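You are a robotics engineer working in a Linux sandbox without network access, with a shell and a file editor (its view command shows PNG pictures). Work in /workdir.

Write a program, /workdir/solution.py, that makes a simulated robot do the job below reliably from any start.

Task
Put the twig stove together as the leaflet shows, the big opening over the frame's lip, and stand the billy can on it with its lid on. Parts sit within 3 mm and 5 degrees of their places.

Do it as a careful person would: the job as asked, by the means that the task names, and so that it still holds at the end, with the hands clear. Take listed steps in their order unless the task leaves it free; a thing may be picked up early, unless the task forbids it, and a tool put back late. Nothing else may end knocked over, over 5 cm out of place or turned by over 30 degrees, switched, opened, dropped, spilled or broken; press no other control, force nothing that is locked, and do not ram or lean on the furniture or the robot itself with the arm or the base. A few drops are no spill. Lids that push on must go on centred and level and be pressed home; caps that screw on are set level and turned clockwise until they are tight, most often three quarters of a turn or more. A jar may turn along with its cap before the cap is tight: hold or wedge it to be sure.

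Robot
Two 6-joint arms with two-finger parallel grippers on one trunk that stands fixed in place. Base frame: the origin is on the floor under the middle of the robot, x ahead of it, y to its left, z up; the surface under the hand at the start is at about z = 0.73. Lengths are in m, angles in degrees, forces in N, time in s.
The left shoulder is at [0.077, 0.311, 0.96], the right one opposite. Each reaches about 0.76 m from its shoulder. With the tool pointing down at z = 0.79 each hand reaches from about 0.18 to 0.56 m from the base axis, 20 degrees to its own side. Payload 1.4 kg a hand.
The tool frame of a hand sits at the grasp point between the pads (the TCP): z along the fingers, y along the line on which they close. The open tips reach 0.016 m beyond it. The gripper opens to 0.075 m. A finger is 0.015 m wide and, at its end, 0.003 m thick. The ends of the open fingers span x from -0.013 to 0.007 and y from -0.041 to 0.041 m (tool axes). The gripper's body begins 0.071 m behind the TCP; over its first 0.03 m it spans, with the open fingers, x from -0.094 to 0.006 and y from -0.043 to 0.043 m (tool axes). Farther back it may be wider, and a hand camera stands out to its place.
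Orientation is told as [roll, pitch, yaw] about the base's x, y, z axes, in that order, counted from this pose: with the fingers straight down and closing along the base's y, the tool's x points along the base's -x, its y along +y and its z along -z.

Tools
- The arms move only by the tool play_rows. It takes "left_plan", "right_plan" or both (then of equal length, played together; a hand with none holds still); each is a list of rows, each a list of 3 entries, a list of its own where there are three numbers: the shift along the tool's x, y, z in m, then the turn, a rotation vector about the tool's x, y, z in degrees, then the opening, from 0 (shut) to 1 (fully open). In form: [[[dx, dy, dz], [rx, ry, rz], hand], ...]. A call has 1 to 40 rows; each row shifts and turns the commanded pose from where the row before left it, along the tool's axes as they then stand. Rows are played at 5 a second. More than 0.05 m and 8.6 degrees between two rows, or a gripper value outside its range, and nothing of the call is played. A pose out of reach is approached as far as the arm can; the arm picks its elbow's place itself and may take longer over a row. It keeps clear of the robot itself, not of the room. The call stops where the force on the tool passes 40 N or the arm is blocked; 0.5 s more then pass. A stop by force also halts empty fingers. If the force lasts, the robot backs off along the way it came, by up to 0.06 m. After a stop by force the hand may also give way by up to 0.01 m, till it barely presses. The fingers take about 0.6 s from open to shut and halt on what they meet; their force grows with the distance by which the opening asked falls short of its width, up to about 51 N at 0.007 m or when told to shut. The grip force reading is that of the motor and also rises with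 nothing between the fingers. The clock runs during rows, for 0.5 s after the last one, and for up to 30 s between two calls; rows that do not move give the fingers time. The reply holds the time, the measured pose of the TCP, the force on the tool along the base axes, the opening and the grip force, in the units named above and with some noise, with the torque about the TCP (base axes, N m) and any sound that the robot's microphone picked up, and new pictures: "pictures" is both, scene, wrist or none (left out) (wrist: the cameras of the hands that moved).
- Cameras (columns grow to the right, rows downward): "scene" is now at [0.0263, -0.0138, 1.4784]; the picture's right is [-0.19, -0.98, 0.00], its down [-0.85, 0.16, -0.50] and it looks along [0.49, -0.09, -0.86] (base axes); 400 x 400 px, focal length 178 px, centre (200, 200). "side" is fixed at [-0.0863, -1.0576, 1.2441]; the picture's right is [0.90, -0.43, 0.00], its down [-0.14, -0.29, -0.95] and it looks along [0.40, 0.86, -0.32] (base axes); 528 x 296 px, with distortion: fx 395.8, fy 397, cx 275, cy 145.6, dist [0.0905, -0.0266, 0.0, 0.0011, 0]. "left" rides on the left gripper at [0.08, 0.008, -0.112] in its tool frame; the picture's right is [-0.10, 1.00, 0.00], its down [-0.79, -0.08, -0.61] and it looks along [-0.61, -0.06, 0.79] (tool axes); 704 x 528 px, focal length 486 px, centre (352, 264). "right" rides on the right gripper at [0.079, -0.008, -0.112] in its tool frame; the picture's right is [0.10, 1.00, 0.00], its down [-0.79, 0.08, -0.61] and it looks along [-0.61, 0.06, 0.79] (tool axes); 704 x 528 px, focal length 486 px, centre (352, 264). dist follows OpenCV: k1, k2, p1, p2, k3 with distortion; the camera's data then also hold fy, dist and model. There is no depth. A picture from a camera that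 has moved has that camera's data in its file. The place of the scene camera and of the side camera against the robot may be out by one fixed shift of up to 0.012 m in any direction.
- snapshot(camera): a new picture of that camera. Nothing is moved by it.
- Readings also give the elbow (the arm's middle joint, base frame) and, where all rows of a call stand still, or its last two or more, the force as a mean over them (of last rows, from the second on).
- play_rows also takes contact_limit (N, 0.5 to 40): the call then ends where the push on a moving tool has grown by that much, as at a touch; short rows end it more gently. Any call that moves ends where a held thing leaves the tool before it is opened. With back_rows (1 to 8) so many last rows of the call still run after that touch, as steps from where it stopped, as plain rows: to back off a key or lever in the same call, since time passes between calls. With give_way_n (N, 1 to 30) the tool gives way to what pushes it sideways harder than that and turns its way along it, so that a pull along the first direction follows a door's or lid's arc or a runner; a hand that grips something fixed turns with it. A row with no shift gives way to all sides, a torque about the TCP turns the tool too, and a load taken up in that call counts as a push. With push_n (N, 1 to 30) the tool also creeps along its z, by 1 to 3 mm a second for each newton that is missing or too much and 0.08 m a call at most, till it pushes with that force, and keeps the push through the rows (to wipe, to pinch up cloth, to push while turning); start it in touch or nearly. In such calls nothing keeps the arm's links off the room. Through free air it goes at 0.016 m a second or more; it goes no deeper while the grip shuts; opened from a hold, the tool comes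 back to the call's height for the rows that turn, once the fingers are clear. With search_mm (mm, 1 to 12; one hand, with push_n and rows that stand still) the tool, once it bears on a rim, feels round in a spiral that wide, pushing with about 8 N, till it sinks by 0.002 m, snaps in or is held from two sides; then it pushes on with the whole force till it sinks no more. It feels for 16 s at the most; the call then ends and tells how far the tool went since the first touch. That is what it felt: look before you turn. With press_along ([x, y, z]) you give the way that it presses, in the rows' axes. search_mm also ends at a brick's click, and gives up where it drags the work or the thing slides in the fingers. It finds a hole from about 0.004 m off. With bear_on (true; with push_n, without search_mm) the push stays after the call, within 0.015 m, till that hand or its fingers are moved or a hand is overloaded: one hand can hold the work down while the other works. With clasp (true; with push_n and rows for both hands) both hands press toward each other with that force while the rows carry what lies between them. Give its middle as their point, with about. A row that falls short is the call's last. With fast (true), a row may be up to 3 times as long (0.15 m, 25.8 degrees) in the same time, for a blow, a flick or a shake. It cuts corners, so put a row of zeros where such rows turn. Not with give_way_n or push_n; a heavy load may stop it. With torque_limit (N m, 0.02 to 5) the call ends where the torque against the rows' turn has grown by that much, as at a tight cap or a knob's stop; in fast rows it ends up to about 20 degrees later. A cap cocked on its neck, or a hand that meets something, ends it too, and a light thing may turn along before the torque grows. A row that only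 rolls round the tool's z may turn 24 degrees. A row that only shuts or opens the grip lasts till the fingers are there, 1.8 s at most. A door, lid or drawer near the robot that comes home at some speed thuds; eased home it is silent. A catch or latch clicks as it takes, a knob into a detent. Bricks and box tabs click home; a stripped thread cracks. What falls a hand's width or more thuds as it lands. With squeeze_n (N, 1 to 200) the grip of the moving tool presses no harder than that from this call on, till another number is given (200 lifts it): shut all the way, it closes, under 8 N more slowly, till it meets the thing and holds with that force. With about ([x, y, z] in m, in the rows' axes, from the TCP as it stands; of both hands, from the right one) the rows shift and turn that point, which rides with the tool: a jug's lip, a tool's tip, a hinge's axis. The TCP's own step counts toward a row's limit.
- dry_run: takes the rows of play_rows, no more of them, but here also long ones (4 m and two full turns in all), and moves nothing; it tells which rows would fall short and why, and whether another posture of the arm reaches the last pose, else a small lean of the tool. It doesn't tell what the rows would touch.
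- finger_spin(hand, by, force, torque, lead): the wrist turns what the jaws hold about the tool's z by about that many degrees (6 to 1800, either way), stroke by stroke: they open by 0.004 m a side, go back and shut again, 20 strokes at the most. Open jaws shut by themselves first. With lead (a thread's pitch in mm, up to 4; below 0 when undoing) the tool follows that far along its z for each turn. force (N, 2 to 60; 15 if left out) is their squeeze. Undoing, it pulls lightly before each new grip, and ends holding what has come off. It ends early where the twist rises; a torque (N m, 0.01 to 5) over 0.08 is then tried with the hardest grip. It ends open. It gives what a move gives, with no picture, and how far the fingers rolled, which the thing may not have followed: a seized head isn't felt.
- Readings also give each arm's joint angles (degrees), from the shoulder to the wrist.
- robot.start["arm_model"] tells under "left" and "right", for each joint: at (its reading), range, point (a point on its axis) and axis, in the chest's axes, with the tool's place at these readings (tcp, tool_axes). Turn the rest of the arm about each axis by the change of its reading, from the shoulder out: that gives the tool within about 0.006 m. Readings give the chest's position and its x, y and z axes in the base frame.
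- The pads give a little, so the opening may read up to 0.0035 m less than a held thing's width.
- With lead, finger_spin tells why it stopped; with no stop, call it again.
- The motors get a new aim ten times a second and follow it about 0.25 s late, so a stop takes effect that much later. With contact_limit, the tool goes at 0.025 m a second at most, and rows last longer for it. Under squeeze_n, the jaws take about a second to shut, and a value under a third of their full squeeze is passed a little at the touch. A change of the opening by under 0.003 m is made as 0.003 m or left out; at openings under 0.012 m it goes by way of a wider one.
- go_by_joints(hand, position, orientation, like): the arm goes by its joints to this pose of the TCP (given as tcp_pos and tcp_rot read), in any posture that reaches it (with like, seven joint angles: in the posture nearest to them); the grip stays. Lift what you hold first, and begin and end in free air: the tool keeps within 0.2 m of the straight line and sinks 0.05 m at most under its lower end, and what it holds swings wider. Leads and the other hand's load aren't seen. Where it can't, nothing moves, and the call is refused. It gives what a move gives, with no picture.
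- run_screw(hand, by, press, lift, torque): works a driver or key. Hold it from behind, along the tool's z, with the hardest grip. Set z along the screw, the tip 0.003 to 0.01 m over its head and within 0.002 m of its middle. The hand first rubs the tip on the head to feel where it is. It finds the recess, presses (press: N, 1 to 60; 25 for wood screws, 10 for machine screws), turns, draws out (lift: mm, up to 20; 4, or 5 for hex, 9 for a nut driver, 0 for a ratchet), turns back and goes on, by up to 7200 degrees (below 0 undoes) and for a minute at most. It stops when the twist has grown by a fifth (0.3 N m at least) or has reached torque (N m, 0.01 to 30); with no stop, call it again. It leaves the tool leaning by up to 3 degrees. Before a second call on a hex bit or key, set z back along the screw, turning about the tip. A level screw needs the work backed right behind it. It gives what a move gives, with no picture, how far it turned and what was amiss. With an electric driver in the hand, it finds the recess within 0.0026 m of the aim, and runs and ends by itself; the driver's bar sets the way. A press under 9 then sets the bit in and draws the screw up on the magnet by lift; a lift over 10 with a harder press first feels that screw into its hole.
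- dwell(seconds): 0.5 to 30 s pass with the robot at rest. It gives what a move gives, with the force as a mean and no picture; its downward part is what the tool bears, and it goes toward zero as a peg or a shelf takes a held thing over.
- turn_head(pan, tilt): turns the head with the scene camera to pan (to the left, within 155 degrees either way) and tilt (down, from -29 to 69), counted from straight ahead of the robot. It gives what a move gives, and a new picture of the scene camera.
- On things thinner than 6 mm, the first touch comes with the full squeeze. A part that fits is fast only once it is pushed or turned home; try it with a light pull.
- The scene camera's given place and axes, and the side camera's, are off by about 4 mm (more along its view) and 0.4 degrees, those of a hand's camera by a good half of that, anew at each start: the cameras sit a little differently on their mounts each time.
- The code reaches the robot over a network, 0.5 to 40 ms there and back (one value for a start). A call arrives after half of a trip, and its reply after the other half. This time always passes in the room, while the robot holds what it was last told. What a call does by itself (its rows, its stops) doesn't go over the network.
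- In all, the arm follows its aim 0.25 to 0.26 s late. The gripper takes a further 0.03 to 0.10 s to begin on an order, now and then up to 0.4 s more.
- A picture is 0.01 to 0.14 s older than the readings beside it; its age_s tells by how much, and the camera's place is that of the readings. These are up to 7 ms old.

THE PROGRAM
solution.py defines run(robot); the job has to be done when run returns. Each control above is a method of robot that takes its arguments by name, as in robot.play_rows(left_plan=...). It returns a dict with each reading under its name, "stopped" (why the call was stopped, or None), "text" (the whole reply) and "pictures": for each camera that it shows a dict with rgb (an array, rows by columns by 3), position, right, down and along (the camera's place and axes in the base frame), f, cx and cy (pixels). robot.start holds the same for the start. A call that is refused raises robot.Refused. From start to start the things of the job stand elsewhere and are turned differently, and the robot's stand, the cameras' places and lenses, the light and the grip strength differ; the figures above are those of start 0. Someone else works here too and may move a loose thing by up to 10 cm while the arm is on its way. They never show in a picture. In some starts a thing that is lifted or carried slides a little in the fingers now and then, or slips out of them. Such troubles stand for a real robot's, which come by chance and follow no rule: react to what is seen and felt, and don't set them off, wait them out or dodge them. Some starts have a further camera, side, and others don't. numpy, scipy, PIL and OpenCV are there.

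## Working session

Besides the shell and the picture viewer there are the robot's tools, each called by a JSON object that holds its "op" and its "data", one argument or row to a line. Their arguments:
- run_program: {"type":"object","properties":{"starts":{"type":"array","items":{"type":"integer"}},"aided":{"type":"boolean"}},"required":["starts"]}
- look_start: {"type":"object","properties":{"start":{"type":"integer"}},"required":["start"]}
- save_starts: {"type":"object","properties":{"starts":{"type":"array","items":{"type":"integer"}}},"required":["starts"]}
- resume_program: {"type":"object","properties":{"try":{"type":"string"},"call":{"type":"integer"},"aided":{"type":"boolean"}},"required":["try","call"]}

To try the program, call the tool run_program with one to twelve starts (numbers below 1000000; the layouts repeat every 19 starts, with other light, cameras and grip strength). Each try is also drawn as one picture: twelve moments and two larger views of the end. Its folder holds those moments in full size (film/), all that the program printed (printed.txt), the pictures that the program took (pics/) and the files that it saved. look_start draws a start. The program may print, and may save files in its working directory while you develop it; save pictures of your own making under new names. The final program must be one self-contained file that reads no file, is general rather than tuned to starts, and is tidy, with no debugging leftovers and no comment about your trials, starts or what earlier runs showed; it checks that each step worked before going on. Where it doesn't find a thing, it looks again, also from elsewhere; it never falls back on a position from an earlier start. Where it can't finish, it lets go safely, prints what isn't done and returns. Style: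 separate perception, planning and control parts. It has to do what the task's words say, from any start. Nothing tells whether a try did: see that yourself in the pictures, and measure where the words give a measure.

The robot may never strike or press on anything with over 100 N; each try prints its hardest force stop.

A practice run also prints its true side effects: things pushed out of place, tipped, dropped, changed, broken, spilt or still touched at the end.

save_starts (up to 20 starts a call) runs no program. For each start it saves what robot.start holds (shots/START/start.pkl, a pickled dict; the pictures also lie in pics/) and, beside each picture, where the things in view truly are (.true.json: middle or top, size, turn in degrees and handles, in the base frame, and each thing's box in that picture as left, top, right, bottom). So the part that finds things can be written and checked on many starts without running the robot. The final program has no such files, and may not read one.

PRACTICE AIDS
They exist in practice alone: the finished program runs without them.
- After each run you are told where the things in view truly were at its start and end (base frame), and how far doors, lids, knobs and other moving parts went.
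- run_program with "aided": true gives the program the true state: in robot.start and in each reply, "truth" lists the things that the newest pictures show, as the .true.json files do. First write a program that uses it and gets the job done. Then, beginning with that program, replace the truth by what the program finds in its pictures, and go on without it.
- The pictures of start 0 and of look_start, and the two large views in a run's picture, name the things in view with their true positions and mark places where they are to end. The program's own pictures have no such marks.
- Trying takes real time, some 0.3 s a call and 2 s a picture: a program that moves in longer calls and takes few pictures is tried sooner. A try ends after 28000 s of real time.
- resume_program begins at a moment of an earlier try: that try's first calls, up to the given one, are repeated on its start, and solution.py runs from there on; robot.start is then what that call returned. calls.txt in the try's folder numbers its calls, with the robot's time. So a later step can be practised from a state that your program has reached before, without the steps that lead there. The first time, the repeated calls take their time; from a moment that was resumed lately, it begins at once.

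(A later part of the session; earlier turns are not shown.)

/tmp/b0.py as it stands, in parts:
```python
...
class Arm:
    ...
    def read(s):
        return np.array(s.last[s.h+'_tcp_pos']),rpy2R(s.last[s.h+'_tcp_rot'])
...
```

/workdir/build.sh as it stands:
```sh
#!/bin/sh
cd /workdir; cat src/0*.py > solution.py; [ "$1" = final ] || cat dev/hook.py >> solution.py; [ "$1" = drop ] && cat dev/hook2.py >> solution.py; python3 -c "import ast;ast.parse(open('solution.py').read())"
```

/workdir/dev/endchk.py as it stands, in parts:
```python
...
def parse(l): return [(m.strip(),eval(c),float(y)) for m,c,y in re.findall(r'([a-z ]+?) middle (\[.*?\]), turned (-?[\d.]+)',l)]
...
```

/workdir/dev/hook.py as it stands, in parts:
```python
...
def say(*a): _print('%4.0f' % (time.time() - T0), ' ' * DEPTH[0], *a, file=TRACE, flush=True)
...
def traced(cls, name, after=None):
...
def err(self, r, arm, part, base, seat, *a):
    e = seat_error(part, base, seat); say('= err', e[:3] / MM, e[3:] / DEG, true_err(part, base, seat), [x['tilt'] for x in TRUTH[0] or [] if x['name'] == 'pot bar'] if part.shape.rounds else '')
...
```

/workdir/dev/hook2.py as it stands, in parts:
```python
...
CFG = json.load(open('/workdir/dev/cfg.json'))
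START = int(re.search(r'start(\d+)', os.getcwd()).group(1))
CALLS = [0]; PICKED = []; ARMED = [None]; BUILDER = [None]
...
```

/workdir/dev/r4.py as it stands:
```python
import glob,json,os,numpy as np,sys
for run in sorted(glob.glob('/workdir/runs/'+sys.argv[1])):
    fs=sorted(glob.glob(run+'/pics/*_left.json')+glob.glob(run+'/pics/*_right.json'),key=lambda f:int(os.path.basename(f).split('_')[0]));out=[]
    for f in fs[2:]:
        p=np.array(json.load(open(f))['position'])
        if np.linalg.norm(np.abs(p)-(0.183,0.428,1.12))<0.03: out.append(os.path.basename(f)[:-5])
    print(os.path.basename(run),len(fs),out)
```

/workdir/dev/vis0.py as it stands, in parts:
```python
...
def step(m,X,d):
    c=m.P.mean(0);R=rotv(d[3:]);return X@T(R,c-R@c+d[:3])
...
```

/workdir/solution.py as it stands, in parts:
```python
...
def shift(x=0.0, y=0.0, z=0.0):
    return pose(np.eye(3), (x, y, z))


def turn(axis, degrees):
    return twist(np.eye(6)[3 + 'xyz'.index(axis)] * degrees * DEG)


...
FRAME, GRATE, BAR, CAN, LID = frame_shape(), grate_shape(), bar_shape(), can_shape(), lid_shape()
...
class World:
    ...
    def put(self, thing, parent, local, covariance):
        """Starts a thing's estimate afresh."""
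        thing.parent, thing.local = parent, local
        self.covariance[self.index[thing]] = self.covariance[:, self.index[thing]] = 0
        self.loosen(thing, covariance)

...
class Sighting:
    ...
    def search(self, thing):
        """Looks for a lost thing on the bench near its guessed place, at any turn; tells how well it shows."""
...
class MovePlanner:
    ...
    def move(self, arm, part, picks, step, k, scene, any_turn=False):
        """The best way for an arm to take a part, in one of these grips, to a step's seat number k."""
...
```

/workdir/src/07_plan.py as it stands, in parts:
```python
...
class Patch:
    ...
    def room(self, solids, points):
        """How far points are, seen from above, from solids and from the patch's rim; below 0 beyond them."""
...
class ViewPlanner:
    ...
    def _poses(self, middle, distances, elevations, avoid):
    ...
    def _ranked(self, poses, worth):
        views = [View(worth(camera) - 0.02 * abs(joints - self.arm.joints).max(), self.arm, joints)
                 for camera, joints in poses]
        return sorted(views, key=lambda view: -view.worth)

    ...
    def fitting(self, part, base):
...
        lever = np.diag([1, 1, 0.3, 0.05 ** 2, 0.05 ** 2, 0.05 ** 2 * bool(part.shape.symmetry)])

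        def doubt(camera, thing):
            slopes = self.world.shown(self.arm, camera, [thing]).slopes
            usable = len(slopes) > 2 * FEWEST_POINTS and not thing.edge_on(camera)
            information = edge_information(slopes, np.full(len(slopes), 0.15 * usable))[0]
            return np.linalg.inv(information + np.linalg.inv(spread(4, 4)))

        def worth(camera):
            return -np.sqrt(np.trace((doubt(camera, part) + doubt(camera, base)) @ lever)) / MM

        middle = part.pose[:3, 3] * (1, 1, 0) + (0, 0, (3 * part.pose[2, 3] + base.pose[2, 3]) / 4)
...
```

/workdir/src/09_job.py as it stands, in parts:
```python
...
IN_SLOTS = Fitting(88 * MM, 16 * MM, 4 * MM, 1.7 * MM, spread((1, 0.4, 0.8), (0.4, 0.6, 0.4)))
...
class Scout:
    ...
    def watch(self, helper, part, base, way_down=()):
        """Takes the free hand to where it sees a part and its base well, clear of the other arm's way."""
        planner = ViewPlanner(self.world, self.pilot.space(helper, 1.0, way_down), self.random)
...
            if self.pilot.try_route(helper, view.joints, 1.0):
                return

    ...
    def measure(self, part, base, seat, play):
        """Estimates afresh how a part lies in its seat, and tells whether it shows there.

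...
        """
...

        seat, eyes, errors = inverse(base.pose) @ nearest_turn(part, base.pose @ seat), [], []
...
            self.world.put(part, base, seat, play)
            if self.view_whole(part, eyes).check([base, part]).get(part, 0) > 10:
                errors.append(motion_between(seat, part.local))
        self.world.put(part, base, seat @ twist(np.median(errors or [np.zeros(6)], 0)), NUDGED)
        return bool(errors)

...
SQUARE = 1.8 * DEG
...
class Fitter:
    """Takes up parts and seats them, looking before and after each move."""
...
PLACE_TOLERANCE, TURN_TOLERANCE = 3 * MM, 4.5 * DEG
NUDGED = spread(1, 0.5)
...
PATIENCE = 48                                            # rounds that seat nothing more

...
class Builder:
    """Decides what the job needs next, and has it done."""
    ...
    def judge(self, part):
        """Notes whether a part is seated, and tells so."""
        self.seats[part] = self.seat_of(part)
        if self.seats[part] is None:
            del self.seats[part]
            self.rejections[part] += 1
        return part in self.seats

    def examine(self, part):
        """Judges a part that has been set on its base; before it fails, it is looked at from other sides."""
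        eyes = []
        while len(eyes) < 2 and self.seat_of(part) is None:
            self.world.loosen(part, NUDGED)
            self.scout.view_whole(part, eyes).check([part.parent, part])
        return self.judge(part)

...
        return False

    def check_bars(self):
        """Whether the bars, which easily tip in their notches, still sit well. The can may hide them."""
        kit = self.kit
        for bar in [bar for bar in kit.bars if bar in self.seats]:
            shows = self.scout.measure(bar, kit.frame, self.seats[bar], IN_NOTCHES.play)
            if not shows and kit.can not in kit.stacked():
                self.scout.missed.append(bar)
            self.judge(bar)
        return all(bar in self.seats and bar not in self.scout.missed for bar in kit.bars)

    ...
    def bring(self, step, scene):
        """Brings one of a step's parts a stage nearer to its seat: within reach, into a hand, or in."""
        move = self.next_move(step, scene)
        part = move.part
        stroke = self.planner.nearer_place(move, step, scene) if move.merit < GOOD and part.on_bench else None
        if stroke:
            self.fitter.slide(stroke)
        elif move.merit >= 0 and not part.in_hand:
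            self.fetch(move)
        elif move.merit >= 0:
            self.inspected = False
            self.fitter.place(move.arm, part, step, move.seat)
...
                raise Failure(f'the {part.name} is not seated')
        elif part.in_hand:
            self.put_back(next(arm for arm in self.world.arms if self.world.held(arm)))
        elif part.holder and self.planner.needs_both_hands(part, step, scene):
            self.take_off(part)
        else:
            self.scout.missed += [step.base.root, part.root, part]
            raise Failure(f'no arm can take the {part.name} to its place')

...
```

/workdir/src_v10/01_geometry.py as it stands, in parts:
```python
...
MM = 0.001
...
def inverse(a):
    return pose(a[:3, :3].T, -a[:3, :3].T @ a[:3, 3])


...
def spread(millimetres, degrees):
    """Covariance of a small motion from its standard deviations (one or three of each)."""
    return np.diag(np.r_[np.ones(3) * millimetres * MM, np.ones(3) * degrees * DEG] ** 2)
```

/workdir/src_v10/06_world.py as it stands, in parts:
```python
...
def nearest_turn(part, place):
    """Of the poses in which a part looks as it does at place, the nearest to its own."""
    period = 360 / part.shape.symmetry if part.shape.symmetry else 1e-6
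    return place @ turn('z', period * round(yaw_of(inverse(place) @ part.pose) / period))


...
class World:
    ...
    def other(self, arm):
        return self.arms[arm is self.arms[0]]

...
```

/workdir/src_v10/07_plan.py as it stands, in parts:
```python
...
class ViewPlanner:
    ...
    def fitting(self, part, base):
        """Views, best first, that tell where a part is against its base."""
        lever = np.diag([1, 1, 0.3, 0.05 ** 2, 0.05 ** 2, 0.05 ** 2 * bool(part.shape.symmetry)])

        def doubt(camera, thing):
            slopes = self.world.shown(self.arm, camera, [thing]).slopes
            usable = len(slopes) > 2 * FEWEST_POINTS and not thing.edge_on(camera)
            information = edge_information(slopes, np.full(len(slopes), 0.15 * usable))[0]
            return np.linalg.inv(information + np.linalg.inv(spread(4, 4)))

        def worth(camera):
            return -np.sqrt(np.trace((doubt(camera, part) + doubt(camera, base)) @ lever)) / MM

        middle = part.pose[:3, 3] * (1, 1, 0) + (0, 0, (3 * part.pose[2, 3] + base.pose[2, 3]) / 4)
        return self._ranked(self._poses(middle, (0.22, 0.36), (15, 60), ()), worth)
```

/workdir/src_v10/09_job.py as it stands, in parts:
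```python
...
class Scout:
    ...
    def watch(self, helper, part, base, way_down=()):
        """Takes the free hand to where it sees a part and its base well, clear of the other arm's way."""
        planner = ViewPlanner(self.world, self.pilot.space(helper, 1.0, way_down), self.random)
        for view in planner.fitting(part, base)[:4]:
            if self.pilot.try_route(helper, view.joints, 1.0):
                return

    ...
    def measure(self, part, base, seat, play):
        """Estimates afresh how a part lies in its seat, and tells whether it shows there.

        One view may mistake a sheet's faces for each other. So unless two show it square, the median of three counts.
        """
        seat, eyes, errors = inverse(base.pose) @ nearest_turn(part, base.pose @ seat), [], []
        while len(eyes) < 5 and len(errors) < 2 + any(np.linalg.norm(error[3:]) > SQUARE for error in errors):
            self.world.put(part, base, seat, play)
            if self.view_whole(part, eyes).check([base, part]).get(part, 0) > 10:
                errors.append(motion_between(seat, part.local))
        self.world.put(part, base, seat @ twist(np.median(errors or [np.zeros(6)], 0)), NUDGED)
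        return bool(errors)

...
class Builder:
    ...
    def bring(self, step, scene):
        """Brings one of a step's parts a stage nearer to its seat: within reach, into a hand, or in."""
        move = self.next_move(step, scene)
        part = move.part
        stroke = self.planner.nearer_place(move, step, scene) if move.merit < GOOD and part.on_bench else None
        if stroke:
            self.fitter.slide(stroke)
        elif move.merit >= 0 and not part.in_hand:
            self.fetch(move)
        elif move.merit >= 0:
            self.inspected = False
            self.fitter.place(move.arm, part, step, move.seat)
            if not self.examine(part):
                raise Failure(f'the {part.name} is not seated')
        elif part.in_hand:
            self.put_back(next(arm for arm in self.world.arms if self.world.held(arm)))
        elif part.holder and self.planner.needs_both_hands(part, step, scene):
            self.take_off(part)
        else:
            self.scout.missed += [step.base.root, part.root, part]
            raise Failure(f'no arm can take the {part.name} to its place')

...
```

```bash
cd /workdir; diff -r src src_v10 && echo unchanged; python - <<'E'
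def sub(f,a,b):
    s=open(f).read();assert s.count(a)==1,(f,a,s.count(a));open(f,'w').write(s.replace(a,b))
sub('src/07_plan.py','''        """Views, best first, that tell where a part is against its base."""
''','''        """Views, best first, that tell where a part is against its base; from farther off if there is little room."""
''')
sub('src/07_plan.py','''        return self._ranked(self._poses(middle, (0.22, 0.36), (15, 60), ()), worth)''',
'''        poses = self._poses(middle, (0.22, 0.36), (15, 60), ())
        if len(poses) < 10:
            poses += self._poses(middle, (0.32, 0.48), (15, 65), ())
        return self._ranked(poses, worth)''')
sub('src/09_job.py','''        for view in planner.fitting(part, base)[:4]:''','''        for view in planner.fitting(part, base)[:8]:''')
sub('src/09_job.py','''        One view may mistake a sheet's faces for each other. So unless two show it square, the median of three counts.
        """
        seat, eyes, errors = inverse(base.pose) @ nearest_turn(part, base.pose @ seat), [], []
        while len(eyes) < 5 and len(errors) < 2 + any(np.linalg.norm(error[3:]) > SQUARE for error in errors):
''','''        One view may mistake a sheet's faces for each other. So unless two show it snug, the median of three counts.
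        """
        def askew(error):
            return np.linalg.norm(error[:3]) > 2.5 * MM or np.linalg.norm(error[3:]) > SQUARE

        seat, eyes, errors = inverse(base.pose) @ nearest_turn(part, base.pose @ seat), [], []
        while len(eyes) < 5 and len(errors) < 2 + any(map(askew, errors)):
''')
sub('src/09_job.py','''NUDGED = spread(1, 0.5)
''','''NUDGED = spread(1, 0.5)
ASTRAY = spread((1, 2.5, 0.8), (1.2, 0.6, 3))            # of a plate whose edge may have gone down beside a post
''')
sub('src/09_job.py','''    def check_bars(self):
''','''    def check_plate(self, plate):
        """Whether fresh views of its face show a plate in both its slots. The hand that set it saw only its edge."""
        if self.scout.measure(plate, self.kit.frame, self.seats[plate], ASTRAY):
            return self.judge(plate)
        self.scout.missed.append(plate)
        return False

    def check_bars(self):
''')
sub('src/09_job.py','''            if not self.examine(part):
                raise''','''            if not self.examine(part) or step.fitting is IN_SLOTS and not self.check_plate(part):
                raise''')
E
diff -r src_v10 src; sed -n 40,200p dev/hook2.py; cat dev/cfg.json
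```

```text
unchanged
diff -r src_v10/07_plan.py src/07_plan.py
537c537
<         """Views, best first, that tell where a part is against its base."""
---
>         """Views, best first, that tell where a part is against its base; from farther off if there is little room."""
550c550,553
<         return self._ranked(self._poses(middle, (0.22, 0.36), (15, 60), ()), worth)
---
>         poses = self._poses(middle, (0.22, 0.36), (15, 60), ())
>         if len(poses) < 10:
>             poses += self._poses(middle, (0.32, 0.48), (15, 65), ())
>         return self._ranked(poses, worth)
diff -r src_v10/09_job.py src/09_job.py
82c82
<         for view in planner.fitting(part, base)[:4]:
---
>         for view in planner.fitting(part, base)[:8]:
181c181
<         One view may mistake a sheet's faces for each other. So unless two show it square, the median of three counts.
---
>         One view may mistake a sheet's faces for each other. So unless two show it snug, the median of three counts.
182a183,185
>         def askew(error):
>             return np.linalg.norm(error[:3]) > 2.5 * MM or np.linalg.norm(error[3:]) > SQUARE
> 
184c187
<         while len(eyes) < 5 and len(errors) < 2 + any(np.linalg.norm(error[3:]) > SQUARE for error in errors):
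---
>         while len(eyes) < 5 and len(errors) < 2 + any(map(askew, errors)):
460a464
> ASTRAY = spread((1, 2.5, 0.8), (1.2, 0.6, 3))            # of a plate whose edge may have gone down beside a post
522a527,533
>     def check_plate(self, plate):
>         """Whether fresh views of its face show a plate in both its slots. The hand that set it saw only its edge."""
>         if self.scout.measure(plate, self.kit.frame, self.seats[plate], ASTRAY):
>             return self.judge(plate)
>         self.scout.missed.append(plate)
>         return False
> 
650c661
<             if not self.examine(part):
---
>             if not self.examine(part) or step.fitting is IN_SLOTS and not self.check_plate(part):
        load_state(self, CFG['resume'][str(START)])
    else: _bi(self, robot)
Builder.__init__ = bi
_pk = Fitter.pick
def pk(self, arm, part, grip):
    _pk(self, arm, part, grip)
    if part.shape.sheet and part not in PICKED:
        PICKED.append(part); plan = CFG.get('drops', {}).get(str(START))
        if plan and plan[0] == len(PICKED) - 1 and not CFG.get('resume'): ARMED[0] = (arm, plan[1])
Fitter.pick = pk
_pl = Drive._play
def pl(self, rows):
    if ARMED[0] and ARMED[0][0] is self.arm and len(rows) > 8:
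        k = ARMED[0][1]; ARMED[0] = None; side = self.arm.side; say('DROP at row', k)
        plan = [[r[:3].tolist(), (r[3:] / DEG).tolist(), 0.0 if i < k else 0.13] for i, r in enumerate(rows[:k + 2])]
        self.robot.play_rows(**{side + '_plan': plan})
        reply = self.robot.play_rows(**{side + '_plan': [[[0, 0, 0], [0, 0, 0], 0.0]] * 3})
        for r in rows[k + 2:][::-1]: self.command = self.command @ inverse(twist(r))
        self.world.take_reading(self.arm, reading(reply, side)); self.width = reply[side + '_grip_width']; self.aim = self.arm.joints
        dump_state(BUILDER[0])
        if CFG.get('look'): look_round(BUILDER[0], self)
        raise Failure('dropped on purpose')
    try: _pl(self, rows)
    except Failure:
        if self.dropped and not os.path.exists('state.pkl'): dump_state(BUILDER[0])
        raise
Drive._play = pl
def look_round(B, drive):
    part = drive.dropped; middle = (part.pose + part.holder.pose @ part.home) / 2
    B.world.put(part, None, upright(part.pose), UNKNOWN_PLACE); part.lost = True
    B.fitter.let_go(drive.arm, part)
    disc = Shape(); disc.circle((0, 0, 0), 130); disc.circle((0, 0, 30), 60)
    area = Thing('area', disc, None); area.local = on_bench(*middle[:2, 3], 0); eyes = []
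    for _ in range(5):
        B.scout.view_whole(area, eyes).check([]); LOG[-1]['area'] = area.local; LOG[-1]['part'] = B.kit.things.index(part)
    B.scout._overview()
    say('TRUTH', [(x['name'], x['centre'], x['yaw'], x['tilt']) for x in TRUTH[0] if ('plate' in x['name'] or 'bar' in x['name'])])
    raise StopIteration
_jd = Builder.judge; FELL = []
def jd(self, part):
    r = _jd(self, part)
    if r and CFG.get('stop') and part in FELL: say('SEATED', part.name); raise StopIteration
    return r
Builder.judge = jd
_rc = Builder.recover
def rc(self):
    FELL.extend(d.dropped for d in self.pilot.drives.values() if d.dropped); _rc(self)
Builder.recover = rc
if CFG.get('far'): EDGE_GRIPS[BAR] = [edge_grips([shift(x * MM, 0, 12 * MM) for x in (-52, 52)], width=24)]
{"resume": {"100": "/workdir/runs/022_start100/state.pkl", "101": "/workdir/runs/022_start101/state.pkl", "102": "/workdir/runs/022_start102/state.pkl", "103": "/workdir/runs/022_start103/state.pkl", "104": "/workdir/runs/022_start104/state.pkl", "105": "/workdir/runs/022_start105/state.pkl", "106": "/workdir/runs/022_start106/state.pkl", "107": "/workdir/runs/022_start107/state.pkl", "109": "/workdir/runs/022_start109/state.pkl", "110": "/workdir/runs/022_start110/state.pkl", "111": "/workdir/runs/022_start111/state.pkl"}, "stop": 1}
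```

```bash
cd /workdir; python - <<'E'
def sub(f,a,b):
    s=open(f).read();assert s.count(a)==1,(f,a,s.count(a));open(f,'w').write(s.replace(a,b))
sub('src/09_job.py','''        if self.scout.measure(plate, self.kit.frame, self.seats[plate], ASTRAY):
            return self.judge(plate)
        self.scout.missed.append(plate)
        return False
''','''        self.scout.missed.append(plate)
        if not self.scout.measure(plate, self.kit.frame, self.seats[plate], ASTRAY):
            return False
        self.scout.missed.remove(plate)
        return self.judge(plate)
''')
E
cat > dev/hook4.py <<'E'

# ---- fault test: one plate is set with an edge outside a post, and the estimate is put back into the slots ----
import os, re
START = int(re.search(r'start(\d+)', os.getcwd()).group(1)); PLACED = []
_pc = Fitter.place
def pc(self, arm, part, step, seat):
    first = step.fitting is IN_SLOTS and part not in PLACED
    if first: PLACED.append(part)
    if not (first and START != 168 and len(PLACED) - 1 == START % 4): return _pc(self, arm, part, step, seat)
    say('FAULT')
    wrong = shift(*(seat[:2, 3] / np.linalg.norm(seat[:2, 3]) * 4.8 * MM)) @ seat @ turn('z', 5.8 if START % 8 < 4 else -5.8)
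    _pc(self, arm, part, step, wrong); err(self, None, arm, part, step.base, seat)
    self.world.put(part, step.base, seat, step.fitting.play)
Fitter.place = pc
traced(Builder, 'check_plate', lambda s, r, p: say('PLATE', r))
_ft = Builder.fetch
def ft(self, move):
    if move.part.shape is BAR and START != 168: raise StopIteration
    _ft(self, move)
Builder.fetch = ft
E
./build.sh; cat dev/hook4.py >> solution.py; python -c "import ast;ast.parse(open('solution.py').read())"
```

```text
(no output)
```

{"op": "run_program", "data": {
  "starts": [168,172,173,174,175,176],
  "aided": true
}}

```text
start 168: the program ran to its end; ended at 1775 s after 856 calls; force stops 0; side effects: none; picture: runs/042_start168/film.png
truly, at the start (base frame, m): stove frame middle [0.648, 0.09, 0.78], turned -84.0 degrees; fire grate middle [0.478, -0.074, 0.749], turned -50.0 degrees; feed plate middle [0.446, 0.271, 0.786], turned -83.0 degrees; vent plate middle [0.495, 0.277, 0.786], turned -83.0 degrees; vent plate middle [0.545, 0.283, 0.786], turned -83.0 degrees; vent plate middle [0.595, 0.289, 0.786], turned -83.0 degrees; pot bar middle [0.414, 0.115, 0.747], turned -102.0 degrees; pot bar middle [0.455, 0.106, 0.747], turned -102.0 degrees; billy can middle [0.671, -0.091, 0.764], turned -136.0 degrees; billy lid middle [0.509, -0.219, 0.745], turned 87.0 degrees; flower head middle [0.407, 0.51, 0.738], turned -95.0 degrees; flower head middle [0.407, 0.575, 0.738], turned -86.0 degrees; flower head middle [0.47, 0.51, 0.738], turned -86.0 degrees; flower head middle [0.47, 0.575, 0.738], turned 93.0 degrees; flower head middle [0.533, 0.51, 0.738], turned 93.0 degrees; flower head middle [0.533, 0.575, 0.738], turned -95.0 degrees
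truly, at the end (base frame, m): stove frame middle [0.561, 0.055, 0.78], turned 111.0 degrees; fire grate middle [0.543, 0.047, 0.761], turned 111.0 degrees; feed plate middle [0.593, 0.067, 0.792], turned -69.0 degrees; vent plate middle [0.563, 0.0, 0.792], turned 21.0 degrees; vent plate middle [0.525, 0.097, 0.792], turned 21.0 degrees; vent plate middle [0.495, 0.03, 0.792], turned -69.0 degrees; pot bar middle [0.522, 0.039, 0.843], turned -69.0 degrees; pot bar middle [0.567, 0.057, 0.843], turned -69.0 degrees; billy can middle [0.537, 0.068, 0.892], turned 111.0 degrees; billy lid middle [0.545, 0.049, 0.934], turned -158.0 degrees; plate holder middle [0.516, 0.271, 0.741], turned -74.0 degrees; drier end middle [0.642, 0.492, 0.828], turned -90.0 degrees; bar rest middle [0.411, 0.113, 0.738], turned -94.0 degrees; drier end middle [0.642, 0.548, 0.828], turned 90.0 degrees; cell tray middle [0.455, 0.715, 0.739], turned -92.0 degrees
Setback: the feed plate is not where it was.
Setback: the feed plate is not where it was.
Setback: the feed plate is not where it was.
Setback: the feed plate is not where it was.
Setback: the billy can is not where it was.
The stove is built.

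start 172: the program ran to its end; ended at 554 s after 299 calls; force stops 0; side effects: none; picture: runs/042_start172/film.png
truly, at the start (base frame, m): stove frame middle [0.602, -0.042, 0.78], turned -71.0 degrees; fire grate middle [0.372, -0.22, 0.749], turned -97.0 degrees; feed plate middle [0.381, 0.174, 0.786], turned -106.0 degrees; vent plate middle [0.429, 0.161, 0.786], turned -106.0 degrees; vent plate middle [0.477, 0.147, 0.786], turned -106.0 degrees; vent plate middle [0.525, 0.134, 0.786], turned -106.0 degrees; pot bar middle [0.365, -0.094, 0.747], turned -58.0 degrees; pot bar middle [0.4, -0.072, 0.747], turned -58.0 degrees; billy can middle [0.541, -0.258, 0.764], turned 110.0 degrees; billy lid middle [0.365, -0.361, 0.745], turned -128.0 degrees; bar rest middle [0.383, -0.083, 0.738], turned -58.0 degrees; flower head middle [0.357, 0.425, 0.738], turned -86.0 degrees; flower head middle [0.357, 0.36, 0.738], turned -95.0 degrees; flower head middle [0.42, 0.425, 0.738], turned 93.0 degrees; flower head middle [0.42, 0.36, 0.738], turned -86.0 degrees; cell tray middle [0.405, 0.565, 0.739], turned -92.0 degrees
truly, at the end (base frame, m): stove frame middle [0.495, -0.01, 0.78], turned -112.0 degrees; fire grate middle [0.511, -0.017, 0.761], turned -112.0 degrees; feed plate middle [0.464, 0.002, 0.792], turned -112.0 degrees; vent plate middle [0.493, -0.065, 0.792], turned 158.0 degrees; vent plate middle [0.561, -0.037, 0.792], turned -112.0 degrees; vent plate middle [0.532, 0.031, 0.792], turned 158.0 degrees; pot bar middle [0.365, -0.094, 0.747], turned -58.0 degrees; pot bar middle [0.4, -0.072, 0.747], turned -58.0 degrees; billy can middle [0.541, -0.258, 0.764], turned 110.0 degrees; billy lid middle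 [0.365, -0.361, 0.745], turned -128.0 degrees; bar rest middle [0.383, -0.083, 0.738], turned -58.0 degrees; plate holder middle [0.453, 0.151, 0.741], turned -105.0 degrees; stove leaflet middle [0.829, -0.001, 0.863], turned -87.0 degrees; drier end middle [0.592, 0.342, 0.828], turned -90.0 degrees; flower head middle [0.483, 0.36, 0.738], turned 93.0 degrees; flower head middle [0.42, 0.36, 0.738], turned -86.0 degrees
Setback: the frame is not where it was.
Setback: the vent plate is not seated.

start 173: the program ran to its end; ended at 590 s after 316 calls; force stops 0; side effects: none; picture: runs/042_start173/film.png
truly, at the start (base frame, m): stove frame middle [0.602, 0.02, 0.78], turned -77.0 degrees; fire grate middle [0.387, -0.097, 0.749], turned -93.0 degrees; feed plate middle [0.483, 0.241, 0.786], turned -76.0 degrees; vent plate middle [0.531, 0.253, 0.786], turned -76.0 degrees; vent plate middle [0.58, 0.265, 0.786], turned -76.0 degrees; vent plate middle [0.628, 0.277, 0.786], turned -76.0 degrees; pot bar middle [0.362, 0.162, 0.747], turned -89.0 degrees; pot bar middle [0.404, 0.163, 0.747], turned -89.0 degrees; billy can middle [0.522, -0.181, 0.764], turned 103.0 degrees; billy lid middle [0.368, -0.251, 0.745], turned -112.0 degrees; flower head middle [0.357, 0.46, 0.738], turned -95.0 degrees; flower head middle [0.357, 0.525, 0.738], turned -86.0 degrees; flower head middle [0.42, 0.46, 0.738], turned -86.0 degrees; flower head middle [0.42, 0.525, 0.738], turned 93.0 degrees; bar rest middle [0.383, 0.162, 0.738], turned -89.0 degrees; flower head middle [0.483, 0.46, 0.738], turned 93.0 degrees
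truly, at the end (base frame, m): stove frame middle [0.434, 0.038, 0.78], turned -77.0 degrees; fire grate middle [0.452, 0.042, 0.761], turned -77.0 degrees; feed plate middle [0.4, 0.031, 0.792], turned -77.0 degrees; vent plate middle [0.439, 0.093, 0.792], turned 13.0 degrees; vent plate middle [0.463, -0.009, 0.792], turned 13.0 degrees; vent plate middle [0.502, 0.054, 0.792], turned -77.0 degrees; pot bar middle [0.362, 0.162, 0.747], turned -89.0 degrees; pot bar middle [0.404, 0.163, 0.747], turned -89.0 degrees; billy can middle [0.522, -0.181, 0.764], turned 103.0 degrees; billy lid middle [0.368, -0.251, 0.745], turned -112.0 degrees; bar rest middle [0.383, 0.162, 0.738], turned -89.0 degrees; plate holder middle [0.538, 0.231, 0.741], turned -58.0 degrees; flower head middle [0.483, 0.46, 0.738], turned 93.0 degrees; drier end middle [0.592, 0.442, 0.828], turned -90.0 degrees
Setback: the vent plate is not seated.

start 174: the program ran to its end; ended at 544 s after 280 calls; force stops 0; side effects: none; picture: runs/042_start174/film.png
truly, at the start (base frame, m): stove frame middle [0.527, 0.087, 0.78], turned -88.0 degrees; fire grate middle [0.358, -0.127, 0.749], turned 48.0 degrees; feed plate middle [0.407, 0.263, 0.786], turned -101.0 degrees; vent plate middle [0.456, 0.254, 0.786], turned -101.0 degrees; vent plate middle [0.505, 0.245, 0.786], turned -101.0 degrees; vent plate middle [0.554, 0.236, 0.786], turned -101.0 degrees; pot bar middle [0.358, 0.068, 0.747], turned -64.0 degrees; pot bar middle [0.396, 0.086, 0.747], turned -64.0 degrees; billy can middle [0.568, -0.109, 0.764], turned 76.0 degrees; billy lid middle [0.371, -0.281, 0.745], turned 174.0 degrees; plate holder middle [0.483, 0.249, 0.741], turned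 -101.0 degrees; bar rest middle [0.377, 0.077, 0.738], turned -64.0 degrees; drier end middle [0.542, 0.442, 0.828], turned -90.0 degrees; flower head middle [0.37, 0.46, 0.738], turned -86.0 degrees; flower head middle [0.307, 0.46, 0.738], turned -95.0 degrees; flower head middle [0.433, 0.46, 0.738], turned 93.0 degrees
truly, at the end (base frame, m): stove frame middle [0.498, 0.082, 0.78], turned -159.0 degrees; fire grate middle [0.506, 0.066, 0.761], turned 21.0 degrees; feed plate middle [0.486, 0.114, 0.792], turned -159.0 degrees; vent plate middle [0.554, 0.084, 0.792], turned 111.0 degrees; vent plate middle [0.524, 0.017, 0.792], turned -159.0 degrees; vent plate middle [0.457, 0.047, 0.792], turned 111.0 degrees; pot bar middle [0.358, 0.068, 0.747], turned -64.0 degrees; pot bar middle [0.396, 0.086, 0.747], turned -64.0 degrees; billy can middle [0.568, -0.109, 0.764], turned 76.0 degrees; billy lid middle [0.371, -0.281, 0.745], turned 174.0 degrees; plate holder middle [0.483, 0.249, 0.741], turned -101.0 degrees; bar rest middle [0.377, 0.077, 0.738], turned -64.0 degrees; drier end middle [0.542, 0.442, 0.828], turned -90.0 degrees; drier end middle [0.542, 0.498, 0.828], turned 90.0 degrees; end holder middle [0.542, 0.47, 0.743], turned -90.0 degrees; flower head middle [0.37, 0.46, 0.738], turned -86.0 degrees
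Setback: the vent plate is not seated.

start 175: the program ran to its end; ended at 550 s after 296 calls; force stops 0; side effects: none; picture: runs/042_start175/film.png
truly, at the start (base frame, m): stove frame middle [0.517, 0.102, 0.78], turned 98.0 degrees; fire grate middle [0.351, -0.074, 0.749], turned 7.0 degrees; feed plate middle [0.469, 0.298, 0.786], turned -80.0 degrees; vent plate middle [0.518, 0.306, 0.786], turned -80.0 degrees; vent plate middle [0.567, 0.315, 0.786], turned -80.0 degrees; vent plate middle [0.616, 0.323, 0.786], turned -80.0 degrees; pot bar middle [0.313, 0.094, 0.747], turned -112.0 degrees; pot bar middle [0.352, 0.078, 0.747], turned -112.0 degrees; billy can middle [0.572, -0.128, 0.764], turned 106.0 degrees; billy lid middle [0.344, -0.207, 0.745], turned -93.0 degrees; bar rest middle [0.332, 0.086, 0.738], turned -112.0 degrees; drier end middle [0.542, 0.492, 0.828], turned -90.0 degrees; flower head middle [0.37, 0.51, 0.738], turned -86.0 degrees; flower head middle [0.307, 0.51, 0.738], turned -95.0 degrees; plate holder middle [0.545, 0.311, 0.741], turned -80.0 degrees; flower head middle [0.433, 0.51, 0.738], turned 93.0 degrees
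truly, at the end (base frame, m): stove frame middle [0.517, 0.102, 0.78], turned 98.0 degrees; fire grate middle [0.5, 0.099, 0.761], turned 98.0 degrees; feed plate middle [0.551, 0.106, 0.792], turned -82.0 degrees; vent plate middle [0.492, 0.15, 0.792], turned 8.0 degrees; vent plate middle [0.448, 0.091, 0.792], turned -82.0 degrees; vent plate middle [0.507, 0.048, 0.792], turned 8.0 degrees; pot bar middle [0.313, 0.094, 0.747], turned -112.0 degrees; pot bar middle [0.352, 0.078, 0.747], turned -112.0 degrees; billy can middle [0.572, -0.128, 0.764], turned 106.0 degrees; billy lid middle [0.344, -0.207, 0.745], turned -93.0 degrees; plate holder middle [0.523, 0.284, 0.741], turned -62.0 degrees; bar rest middle [0.332, 0.086, 0.738], turned -112.0 degrees; stove leaflet middle [0.772, 0.02, 0.863], turned -90.0 degrees; drier end middle [0.542, 0.492, 0.828], turned -90.0 degrees; end holder middle [0.542, 0.52, 0.743], turned -90.0 degrees; drier end middle [0.542, 0.548, 0.828], turned 90.0 degrees
Setback: the feed plate is not seated.

start 176: the program ran to its end; ended at 586 s after 326 calls; force stops 0; side effects: none; picture: runs/042_start176/film.png
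truly, at the start (base frame, m): stove frame middle [0.578, -0.038, 0.78], turned 129.0 degrees; fire grate middle [0.401, -0.109, 0.749], turned -88.0 degrees; feed plate middle [0.481, 0.231, 0.786], turned -80.0 degrees; vent plate middle [0.53, 0.24, 0.786], turned -80.0 degrees; vent plate middle [0.579, 0.249, 0.786], turned -80.0 degrees; vent plate middle [0.629, 0.258, 0.786], turned -80.0 degrees; pot bar middle [0.349, 0.046, 0.747], turned -96.0 degrees; pot bar middle [0.391, 0.042, 0.747], turned -96.0 degrees; billy can middle [0.554, -0.241, 0.764], turned -106.0 degrees; billy lid middle [0.406, -0.257, 0.745], turned 93.0 degrees; flower head middle [0.357, 0.46, 0.738], turned -95.0 degrees; flower head middle [0.357, 0.525, 0.738], turned -86.0 degrees; flower head middle [0.42, 0.46, 0.738], turned -86.0 degrees; flower head middle [0.42, 0.525, 0.738], turned 93.0 degrees; bar rest middle [0.37, 0.044, 0.738], turned -96.0 degrees; flower head middle [0.483, 0.46, 0.738], turned 93.0 degrees
truly, at the end (base frame, m): stove frame middle [0.513, 0.041, 0.78], turned 105.0 degrees; fire grate middle [0.496, 0.037, 0.761], turned -75.0 degrees; feed plate middle [0.546, 0.049, 0.792], turned -75.0 degrees; vent plate middle [0.482, 0.087, 0.792], turned 15.0 degrees; vent plate middle [0.509, -0.013, 0.792], turned 15.0 degrees; vent plate middle [0.445, 0.024, 0.792], turned -76.0 degrees; pot bar middle [0.349, 0.046, 0.747], turned -96.0 degrees; pot bar middle [0.391, 0.042, 0.747], turned -96.0 degrees; billy can middle [0.554, -0.241, 0.764], turned -106.0 degrees; billy lid middle [0.406, -0.257, 0.745], turned 93.0 degrees; plate holder middle [0.534, 0.218, 0.741], turned -61.0 degrees; bar rest middle [0.37, 0.044, 0.738], turned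 -96.0 degrees; stove leaflet middle [0.841, 0.115, 0.863], turned -86.0 degrees; drier end middle [0.592, 0.442, 0.828], turned -90.0 degrees; end holder middle [0.592, 0.47, 0.743], turned -90.0 degrees; flower head middle [0.483, 0.46, 0.738], turned 93.0 degrees
Setback: the vent plate is not seated.
Setback: the vent plate is not where it was.
```

```bash
cd /workdir; ./build.sh final; md5sum solution.py; for s in 168 172 173 174 175 176; do echo "== $s"; awk '/FAULT/{print} /check_plate/{print "   before:", last} /measured/{m=1} /= err/{last=$0; if(m&&pl){print "   after: ", $0}; m=0} /check_plate/{pl=1} /PLATE/{print "   " $2,$3; pl=0} /Setback/{print}' runs/042_start$s/trace.txt | sed 's/  */ /g' | cut -c1-130; done
```

```text
a59b782cf061c1bdf905cbddb6cc3f6d  solution.py
== 168
Setback: the feed plate is not where it was.
Setback: the feed plate is not where it was.
Setback: the feed plate is not where it was.
Setback: the feed plate is not where it was.
 before: 688 = err [ 0.2 -0.3 0. ] [ 0. 0.1 -0.1] TRUE [-0.6 0.1 0. ] yaw 0 tilt 0 
 after: 700 = err [-0.3 0.1 0.1] [ 0. -0. -0.] TRUE [ 0.6 -0.1 0. ] yaw 0 tilt 0 
 PLATE True
 before: 796 = err [ 0.3 -0.3 -0.2] [-0.1 0.4 -0.3] TRUE [ 0.2 -0.1 0. ] yaw 0 tilt 0 
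 after: 804 = err [ 0.1 -0.7 -0. ] [ 0. 0.4 -0.2] TRUE [ 0.2 -0.1 0. ] yaw 0 tilt 0 
 PLATE True
 before: 914 = err [-0.5 -0.1 0.1] [ 0.1 0.1 -0. ] TRUE [-0.3 -0.6 0. ] yaw 0 tilt 0 
 after: 925 = err [ 0. -0.5 -0. ] [-0.2 -0.1 -0.2] TRUE [-0.3 -0.6 0. ] yaw 0 tilt 0 
 PLATE True
 before: 1006 = err [ 0.5 -0.1 -0.2] [-0.3 -0.3 -0.1] TRUE [0.3 0.2 0. ] yaw 0 tilt 0 
 after: 1019 = err [0.2 0.1 0.1] [ 0.1 -0.1 0.1] TRUE [-0.3 -0.2 0. ] yaw 0 tilt 0 
 PLATE True
Setback: the billy can is not where it was.
== 172
Setback: the frame is not where it was.
 281 FAULT
 before: 358 = err [ 0.3 -4.8 0.2] [ 0.1 0.1 -6. ] TRUE [-0. -4.9 0. ] yaw -6 tilt 0 
 after: 374 = err [ 0.5 -5.2 -0. ] [ 0.1 0.2 -5.9] TRUE [-0. -4.9 0. ] yaw -6 tilt 0 
 PLATE False
Setback: the vent plate is not seated.
 before: 459 = err [-0.3 0.2 0.1] [ 0. 0.1 -0.2] TRUE [-0.9 0.1 0. ] yaw 0 tilt 0 
 after: 467 = err [-0.1 -0.5 0.2] [ 0.1 0.1 -0.3] TRUE [-0.9 0.1 0. ] yaw 0 tilt 0 
 PLATE True
 before: 551 = err [ 0.4 -0. 0.3] [-0.1 -0.1 0.1] TRUE [0.3 1.3 0. ] yaw 0 tilt 0 
 after: 568 = err [0.2 0.7 0. ] [-0.1 0.2 0.1] TRUE [-0.3 -1.3 0. ] yaw 0 tilt 0 
 PLATE True
 before: 676 = err [ 0.1 -0.1 0.2] [-0. -0.2 0.1] TRUE [-0.7 -0.3 0. ] yaw 0 tilt 0 
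 after: 687 = err [-0.2 0.6 0.1] [0. 0.1 0. ] TRUE [0.7 0.3 0. ] yaw 0 tilt 0 
 PLATE True
 before: 760 = err [ 0.5 -0.3 -0.1] [-0.1 -0.1 0. ] TRUE [0.5 0.8 0. ] yaw 0 tilt 0 
 after: 770 = err [ 0.4 -0.6 0.2] [-0.2 0. -0.3] TRUE [0.5 0.8 0. ] yaw 0 tilt 0 
 PLATE True
== 173
 before: 377 = err [ 0.1 -0.1 0.1] [-0. -0.1 0. ] TRUE [0.2 0.2 0. ] yaw 0 tilt 0 
 after: 388 = err [-0.2 0.4 0.1] [ 0.2 -0.1 0.1] TRUE [-0.2 -0.2 0. ] yaw 0 tilt 0 
 PLATE True
 411 FAULT
 before: 492 = err [-0.7 4.7 0.3] [ 0. -0. -5.6] TRUE [-0.1 5. 0. ] yaw -6 tilt 0 
 after: 506 = err [-0.3 4.3 0.3] [-0. -0.1 -5.6] TRUE [ 0.1 -5. 0. ] yaw -6 tilt 0 
 PLATE False
Setback: the vent plate is not seated.
 before: 595 = err [ 0.5 -0.2 0.2] [ 0.1 -0.1 -0.2] TRUE [-0.3 -0.3 0. ] yaw 0 tilt 0 
 after: 603 = err [ 0.5 -0.5 0.2] [ 0.1 -0.1 -0.2] TRUE [-0.3 -0.3 0. ] yaw 0 tilt 0 
 PLATE True
 before: 698 = err [-0. 0. 0.1] [-0.1 0. -0. ] TRUE [-0.3 -0.1 0. ] yaw 0 tilt 0 
 after: 725 = err [-0.1 -2.2 0.1] [-1.8 0.3 -0. ] TRUE [0.3 0.1 0. ] yaw 0 tilt 0 
 PLATE True
 before: 814 = err [-0.3 -0.3 -0.1] [-0. -0. -0.1] TRUE [-0.8 -0.7 0. ] yaw 0 tilt 0 
 after: 823 = err [-0.3 -0.5 0.1] [-0.2 -0.1 -0.4] TRUE [-0.8 -0.7 0. ] yaw 0 tilt 0 
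 PLATE True
== 174
 before: 326 = err [-0.3 0. 0.4] [ 0.1 -0.1 0.1] TRUE [-0.2 -1. 0. ] yaw 0 tilt 0 
 after: 345 = err [-0.3 -0.6 0.1] [-0.1 -0. 0.1] TRUE [-0.2 -1. 0. ] yaw 0 tilt 0 
 PLATE True
 before: 443 = err [-0.2 0.2 0.2] [ 0.1 -0.1 0.1] TRUE [-1. 0. 0.] yaw 0 tilt 0 
 after: 453 = err [-0.4 0.3 0.3] [0.2 0.1 0. ] TRUE [ 1. -0. 0.] yaw 0 tilt 0 
 PLATE True
 469 FAULT
 before: 535 = err [-0.5 5.1 -0.2] [ 0.1 0.1 -5.7] TRUE [-1. 4.6 0. ] yaw -6 tilt 0 
 after: 550 = err [-0.5 5.4 0.1] [-0. 0.2 -5.8] TRUE [ 1. -4.6 0. ] yaw -6 tilt 0 
 PLATE False
Setback: the vent plate is not seated.
 before: 643 = err [0.5 0.1 0.1] [0. 0. 0.1] TRUE [ 0. -1.2 0. ] yaw 0 tilt 0 
 after: 654 = err [ 0.2 -0. 0.5] [-0. 0.3 0. ] TRUE [-0. 1.2 0. ] yaw 0 tilt 0 
 PLATE True
 before: 743 = err [-0.4 0. 0. ] [-0. 0. 0.1] TRUE [-0.3 -0.2 0. ] yaw 0 tilt 0 
 after: 752 = err [ 0.2 -0.4 -0.1] [-0.1 0.1 0.1] TRUE [-0.3 -0.2 0. ] yaw 0 tilt 0 
 PLATE True
== 175
 before: 316 = err [ 0.4 -0.3 -0.1] [ 0.1 -0.1 -0. ] TRUE [-0.1 -1. 0. ] yaw 0 tilt 0 
 after: 336 = err [ 0.2 -0.1 0.1] [ 0. -0. 0.1] TRUE [0.1 1. 0. ] yaw 0 tilt 0 
 PLATE True
 before: 464 = err [-0.3 -0. 0. ] [-0. 0.1 0. ] TRUE [-0.4 0.1 0. ] yaw 0 tilt 0 
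 after: 472 = err [-0.3 -0.2 0. ] [-0.1 -0.1 -0. ] TRUE [-0.4 0.1 0. ] yaw 0 tilt 0 
 PLATE True
 before: 561 = err [ 0.3 -0.1 -0. ] [ 0.1 0.1 -0.2] TRUE [1.3 0.1 0. ] yaw 0 tilt 0 
 after: 571 = err [ 0.3 -0.3 -0. ] [ 0. 0.1 -0.4] TRUE [1.3 0.1 0. ] yaw 0 tilt 0 
 PLATE True
 587 FAULT
 before: 666 = err [-0.1 4.8 0.1] [ 0.1 -0.1 -6. ] TRUE [0.3 4.3 0. ] yaw -6 tilt 0 
 after: 683 = err [0.3 4.5 0. ] [-0. -0. -5.7] TRUE [-0.3 -4.3 0. ] yaw -6 tilt 0 
 PLATE False
Setback: the feed plate is not seated.
 before: 758 = err [0.1 0. 0.3] [-0.1 -0.1 -0.1] TRUE [0.8 0.2 0. ] yaw 0 tilt 0 
 after: 772 = err [ 0. 0.1 -0.2] [-0.1 0. -0. ] TRUE [-0.8 -0.2 0. ] yaw 0 tilt 0 
 PLATE True
== 176
 307 FAULT
 before: 391 = err [1.7 4.9 0.2] [ 0.1 -0. 5.7] TRUE [2.2 5. 0. ] yaw 6 tilt 0 
 after: 407 = err [1.6 5.6 0.3] [0. 0.2 5.7] TRUE [-2.2 -5. 0. ] yaw 6 tilt 0 
 PLATE False
Setback: the vent plate is not seated.
 before: 486 = err [ 0.3 -0.2 0.1] [ 0.1 -0.2 -0.1] TRUE [0.9 0.2 0. ] yaw 0 tilt 0 
 after: 497 = err [-0.1 0.4 0.1] [ 0. -0. 0.1] TRUE [-0.9 -0.2 0. ] yaw 0 tilt 0 
 PLATE True
 before: 603 = err [ 0.3 -0.2 0.2] [ 0. -0. -0.] TRUE [0.2 0.9 0. ] yaw 0 tilt 0 
 after: 611 = err [ 0.2 -0.4 0.2] [-0. -0. -0.1] TRUE [0.2 0.9 0. ] yaw 0 tilt 0 
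 PLATE True
Setback: the vent plate is not where it was.
 before: 721 = err [-0.2 -0.3 0.1] [ 0. 0. -0.2] TRUE [-1.2 -0.1 0. ] yaw -1 tilt 0 
 after: 731 = err [-0.4 -0.1 0.1] [ 0.1 -0. -0.3] TRUE [-1.2 -0.1 0. ] yaw -1 tilt 0 
 PLATE True
 before: 797 = err [ 0.3 -0. 0.1] [-0. 0. 0.2] TRUE [ 0.8 -0.1 0. ] yaw 0 tilt 0 
 after: 814 = err [ 0.2 -0.3 0. ] [-0.1 0. 0. ] TRUE [-0.8 0.1 0. ] yaw 0 tilt 0 
 PLATE True
```

```bash
cd /workdir; (cd dev; python r4.py '042_start168'); n=$(grep -n 'Setback' runs/042_start168/trace.txt | head -1 | cut -d: -f1); sed -n "$((n-6)),$((n+42))p" runs/042_start168/trace.txt | sed 's/  */ /g' | cut -c1-170
```

```text
042_start168 267 []
 95 relocate plate holder 
 100 #13 r holder*:0.61/0.60n922 d24.5,1.8 | holder:0.88n209 d1.0,0.9 | frame:0.83n35 d15.3,2.9 | rest*:0.95n76 d18.5,0.7
 102 slide plate holder by left/feed plate m13 d[-11.7 -5. ] r2
 107 grasp left feed plate tilt0
 107 hover left tilt2 30.0 320.0
 111 #14 l holder*:0.33/0.28n734 (-96.0) | holder:0.68n71 d1.7,0.8 | plate:0.27n211 (-69.6) | frame:0.94n314 d10.7,2.5 | rest*:0.88n58 d11.6,0.2
Setback: the feed plate is not where it was.
 111 relocate feed plate 
 118 #15 r holder*:0.63n634 d6.3,0.6 | plate:0.78n234 d4.7,1.7
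 123 #16 r holder*:0.82n588 d9.4,0.6 | plate:0.87n222 d2.8,0.2 | frame:0.67n230 d8.6,0.6 | rest*:0.74n121 d16.6,0.7
 123 slide plate holder by left/feed plate m13 d[-14.4 -3.9] r1
 129 grasp left feed plate tilt0
 129 hover left tilt4 30.0 320.0
 131 #17 l holder*:0.19/0.30n710 (-130.2) | holder:0.70n70 d3.0,0.3 | plate:0.46n229 (-34.3) | frame:0.95n325 d3.8,0.2 | rest*:0.55/0.67n66 d4.5,11.8
Setback: the feed plate is not where it was.
 131 relocate feed plate 
 139 #18 r holder*:0.72n711 d5.1,0.4 | plate:0.79n211 d1.2,0.3 | frame:0.73n152 d4.1,0.4 | rest*:0.52/0.88n134 d2.5,12.0
 144 #19 r holder*:0.58/0.56n560 d2.7,0.3 | plate:0.90n210 d4.2,0.4
 145 slide plate holder by left/feed plate m13 d[-26.3 -5.7] r-8
 150 grasp left feed plate tilt0
 150 hover left tilt4 30.0 320.0
 152 #20 l holder*:0.23/0.33n710 (-120.3) | holder:0.69n67 d2.5,0.3 | plate:0.47n206 (-29.1) | frame:0.93n337 d1.2,0.0 | rest*:0.30/0.52n97 (-26.5)
Setback: the feed plate is not where it was.
 152 relocate feed plate 
 159 #21 r holder*:0.67n645 d3.8,0.5 | plate:0.87n221 d2.0,0.4 | rest*:0.80n126 d3.1,0.4
 163 #22 r holder*:0.70n652 d1.7,0.2 | plate:0.78n192 d1.4,0.2 | rest*:0.84n150 d0.2,0.1
 165 slide plate holder by left/feed plate m13 d[-26.4 -6. ] r-8
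 171 grasp left feed plate tilt0
 171 hover left tilt4 30.0 320.0
 176 #23 l holder*:0.24/0.33n690 (-118.4) | holder:0.72n65 d0.4,0.1 | plate:0.49n218 d0.0,0.0 | frame:0.94n329 d0.2,0.0 | rest*:0.29/0.65n91 d7.5,9.4
 177 settle 1 moves -> 1.4
 179 #24 l holder*:0.27/0.43n680 (-163.5) | holder:0.72n46 d2.6,0.3 | plate:0.44n198 (-36.6) | frame:0.93n252 d0.2,0.1
Setback: the feed plate is not where it was.
 179 relocate feed plate 
 185 #25 l holder*:0.33/0.69n621 d19.9,0.7 | plate:0.84n213 d0.0,0.0
 190 #26 l holder*:0.56/0.58n761 d2.3,0.8 | plate:0.83n232 d3.0,0.8 | frame:0.92n289 d2.9,0.2 | rest*:0.45/0.86n336 d14.6,9.1
 194 #27 l holder*:0.80n912 d1.3,0.1 | plate:0.95n221 d1.1,0.1 | frame:0.64n268 d1.5,0.2 | rest*:0.88n200 d1.8,0.2
 206 slide bar rest by left/pot bar m13 d[-17.8 -0.3] r9
 206 grasp left pot bar tilt0
 206 hover left tilt0 30.0 293.3
 216 #28 l rest*:0.97n309 d3.2,0.2 | bar:1.00n101 d0.0,0.0 | frame:0.84n105 d4.2,0.6 | grate:0.56/0.56n101 d10.7,1.9
 218 settle 2 moves -> 0.5
 219 #29 l rest*:0.95n260 d2.4,0.1 | bar:0.75n105 d0.0,0.0 | frame:0.77n69 d1.7,0.2
 220 settle 1 moves -> 1.3
 221 arrive True [ 0.2 0.7 -2.4]
 224 width 1.7
 227 TRUE move of bar rest [-13. 2. 0.] -94.0
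 229 TRUE move of bar rest [-5. 1. 0.] -94.0
 229 dragged [-0.4 -0.9 -0. ] [-1.1 0.3 0.2]
```

```bash
cd /workdir; md5sum solution.py; awk 'length>120' solution.py | wc -l; grep -nE "open\(|pickle|truth|hook|TRACE|imwrite|StopIteration" solution.py; python -m pyflakes solution.py 2>&1 | head -5; sed -n 1,30p solution.py; tail -5 solution.py
```

```text
a59b782cf061c1bdf905cbddb6cc3f6d  solution.py
0
1733:    With the tool pried up from the sheet's plane, one finger hooks under the rim and the other bears on top.
python3.13: No module named pyflakes
"""Put the twig stove together and stand the billy can on it, lid on.

Perception  fits edge models of the parts to the hand cameras' pictures and keeps one Kalman filter
            over the places of all things and over the errors of both arms.
Planning    picks the building site, the grips, the views and collision-free paths.
Control     plays paths on the soft arms and trims them by their readings.
The job     takes the leaflet's steps in order and checks each one.

Poses are 4x4 matrices in metres. A small motion is a 6-vector: shift, then rotation vector.
"""
import contextlib
import copy
import functools
import itertools
from collections import Counter, namedtuple

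import cv2
import numpy as np
from scipy.sparse.csgraph import dijkstra
from scipy.spatial import ConvexHull, KDTree
from scipy.spatial.distance import cdist
from scipy.spatial.transform import Rotation

MM = 0.001
DEG = np.pi / 180
BENCH_Z = 0.73
LEFT, RIGHT = 'left', 'right'


class Failure(Exception):

def run(robot):
    builder = Builder(robot)
    builder.build()
    builder.leave()
```

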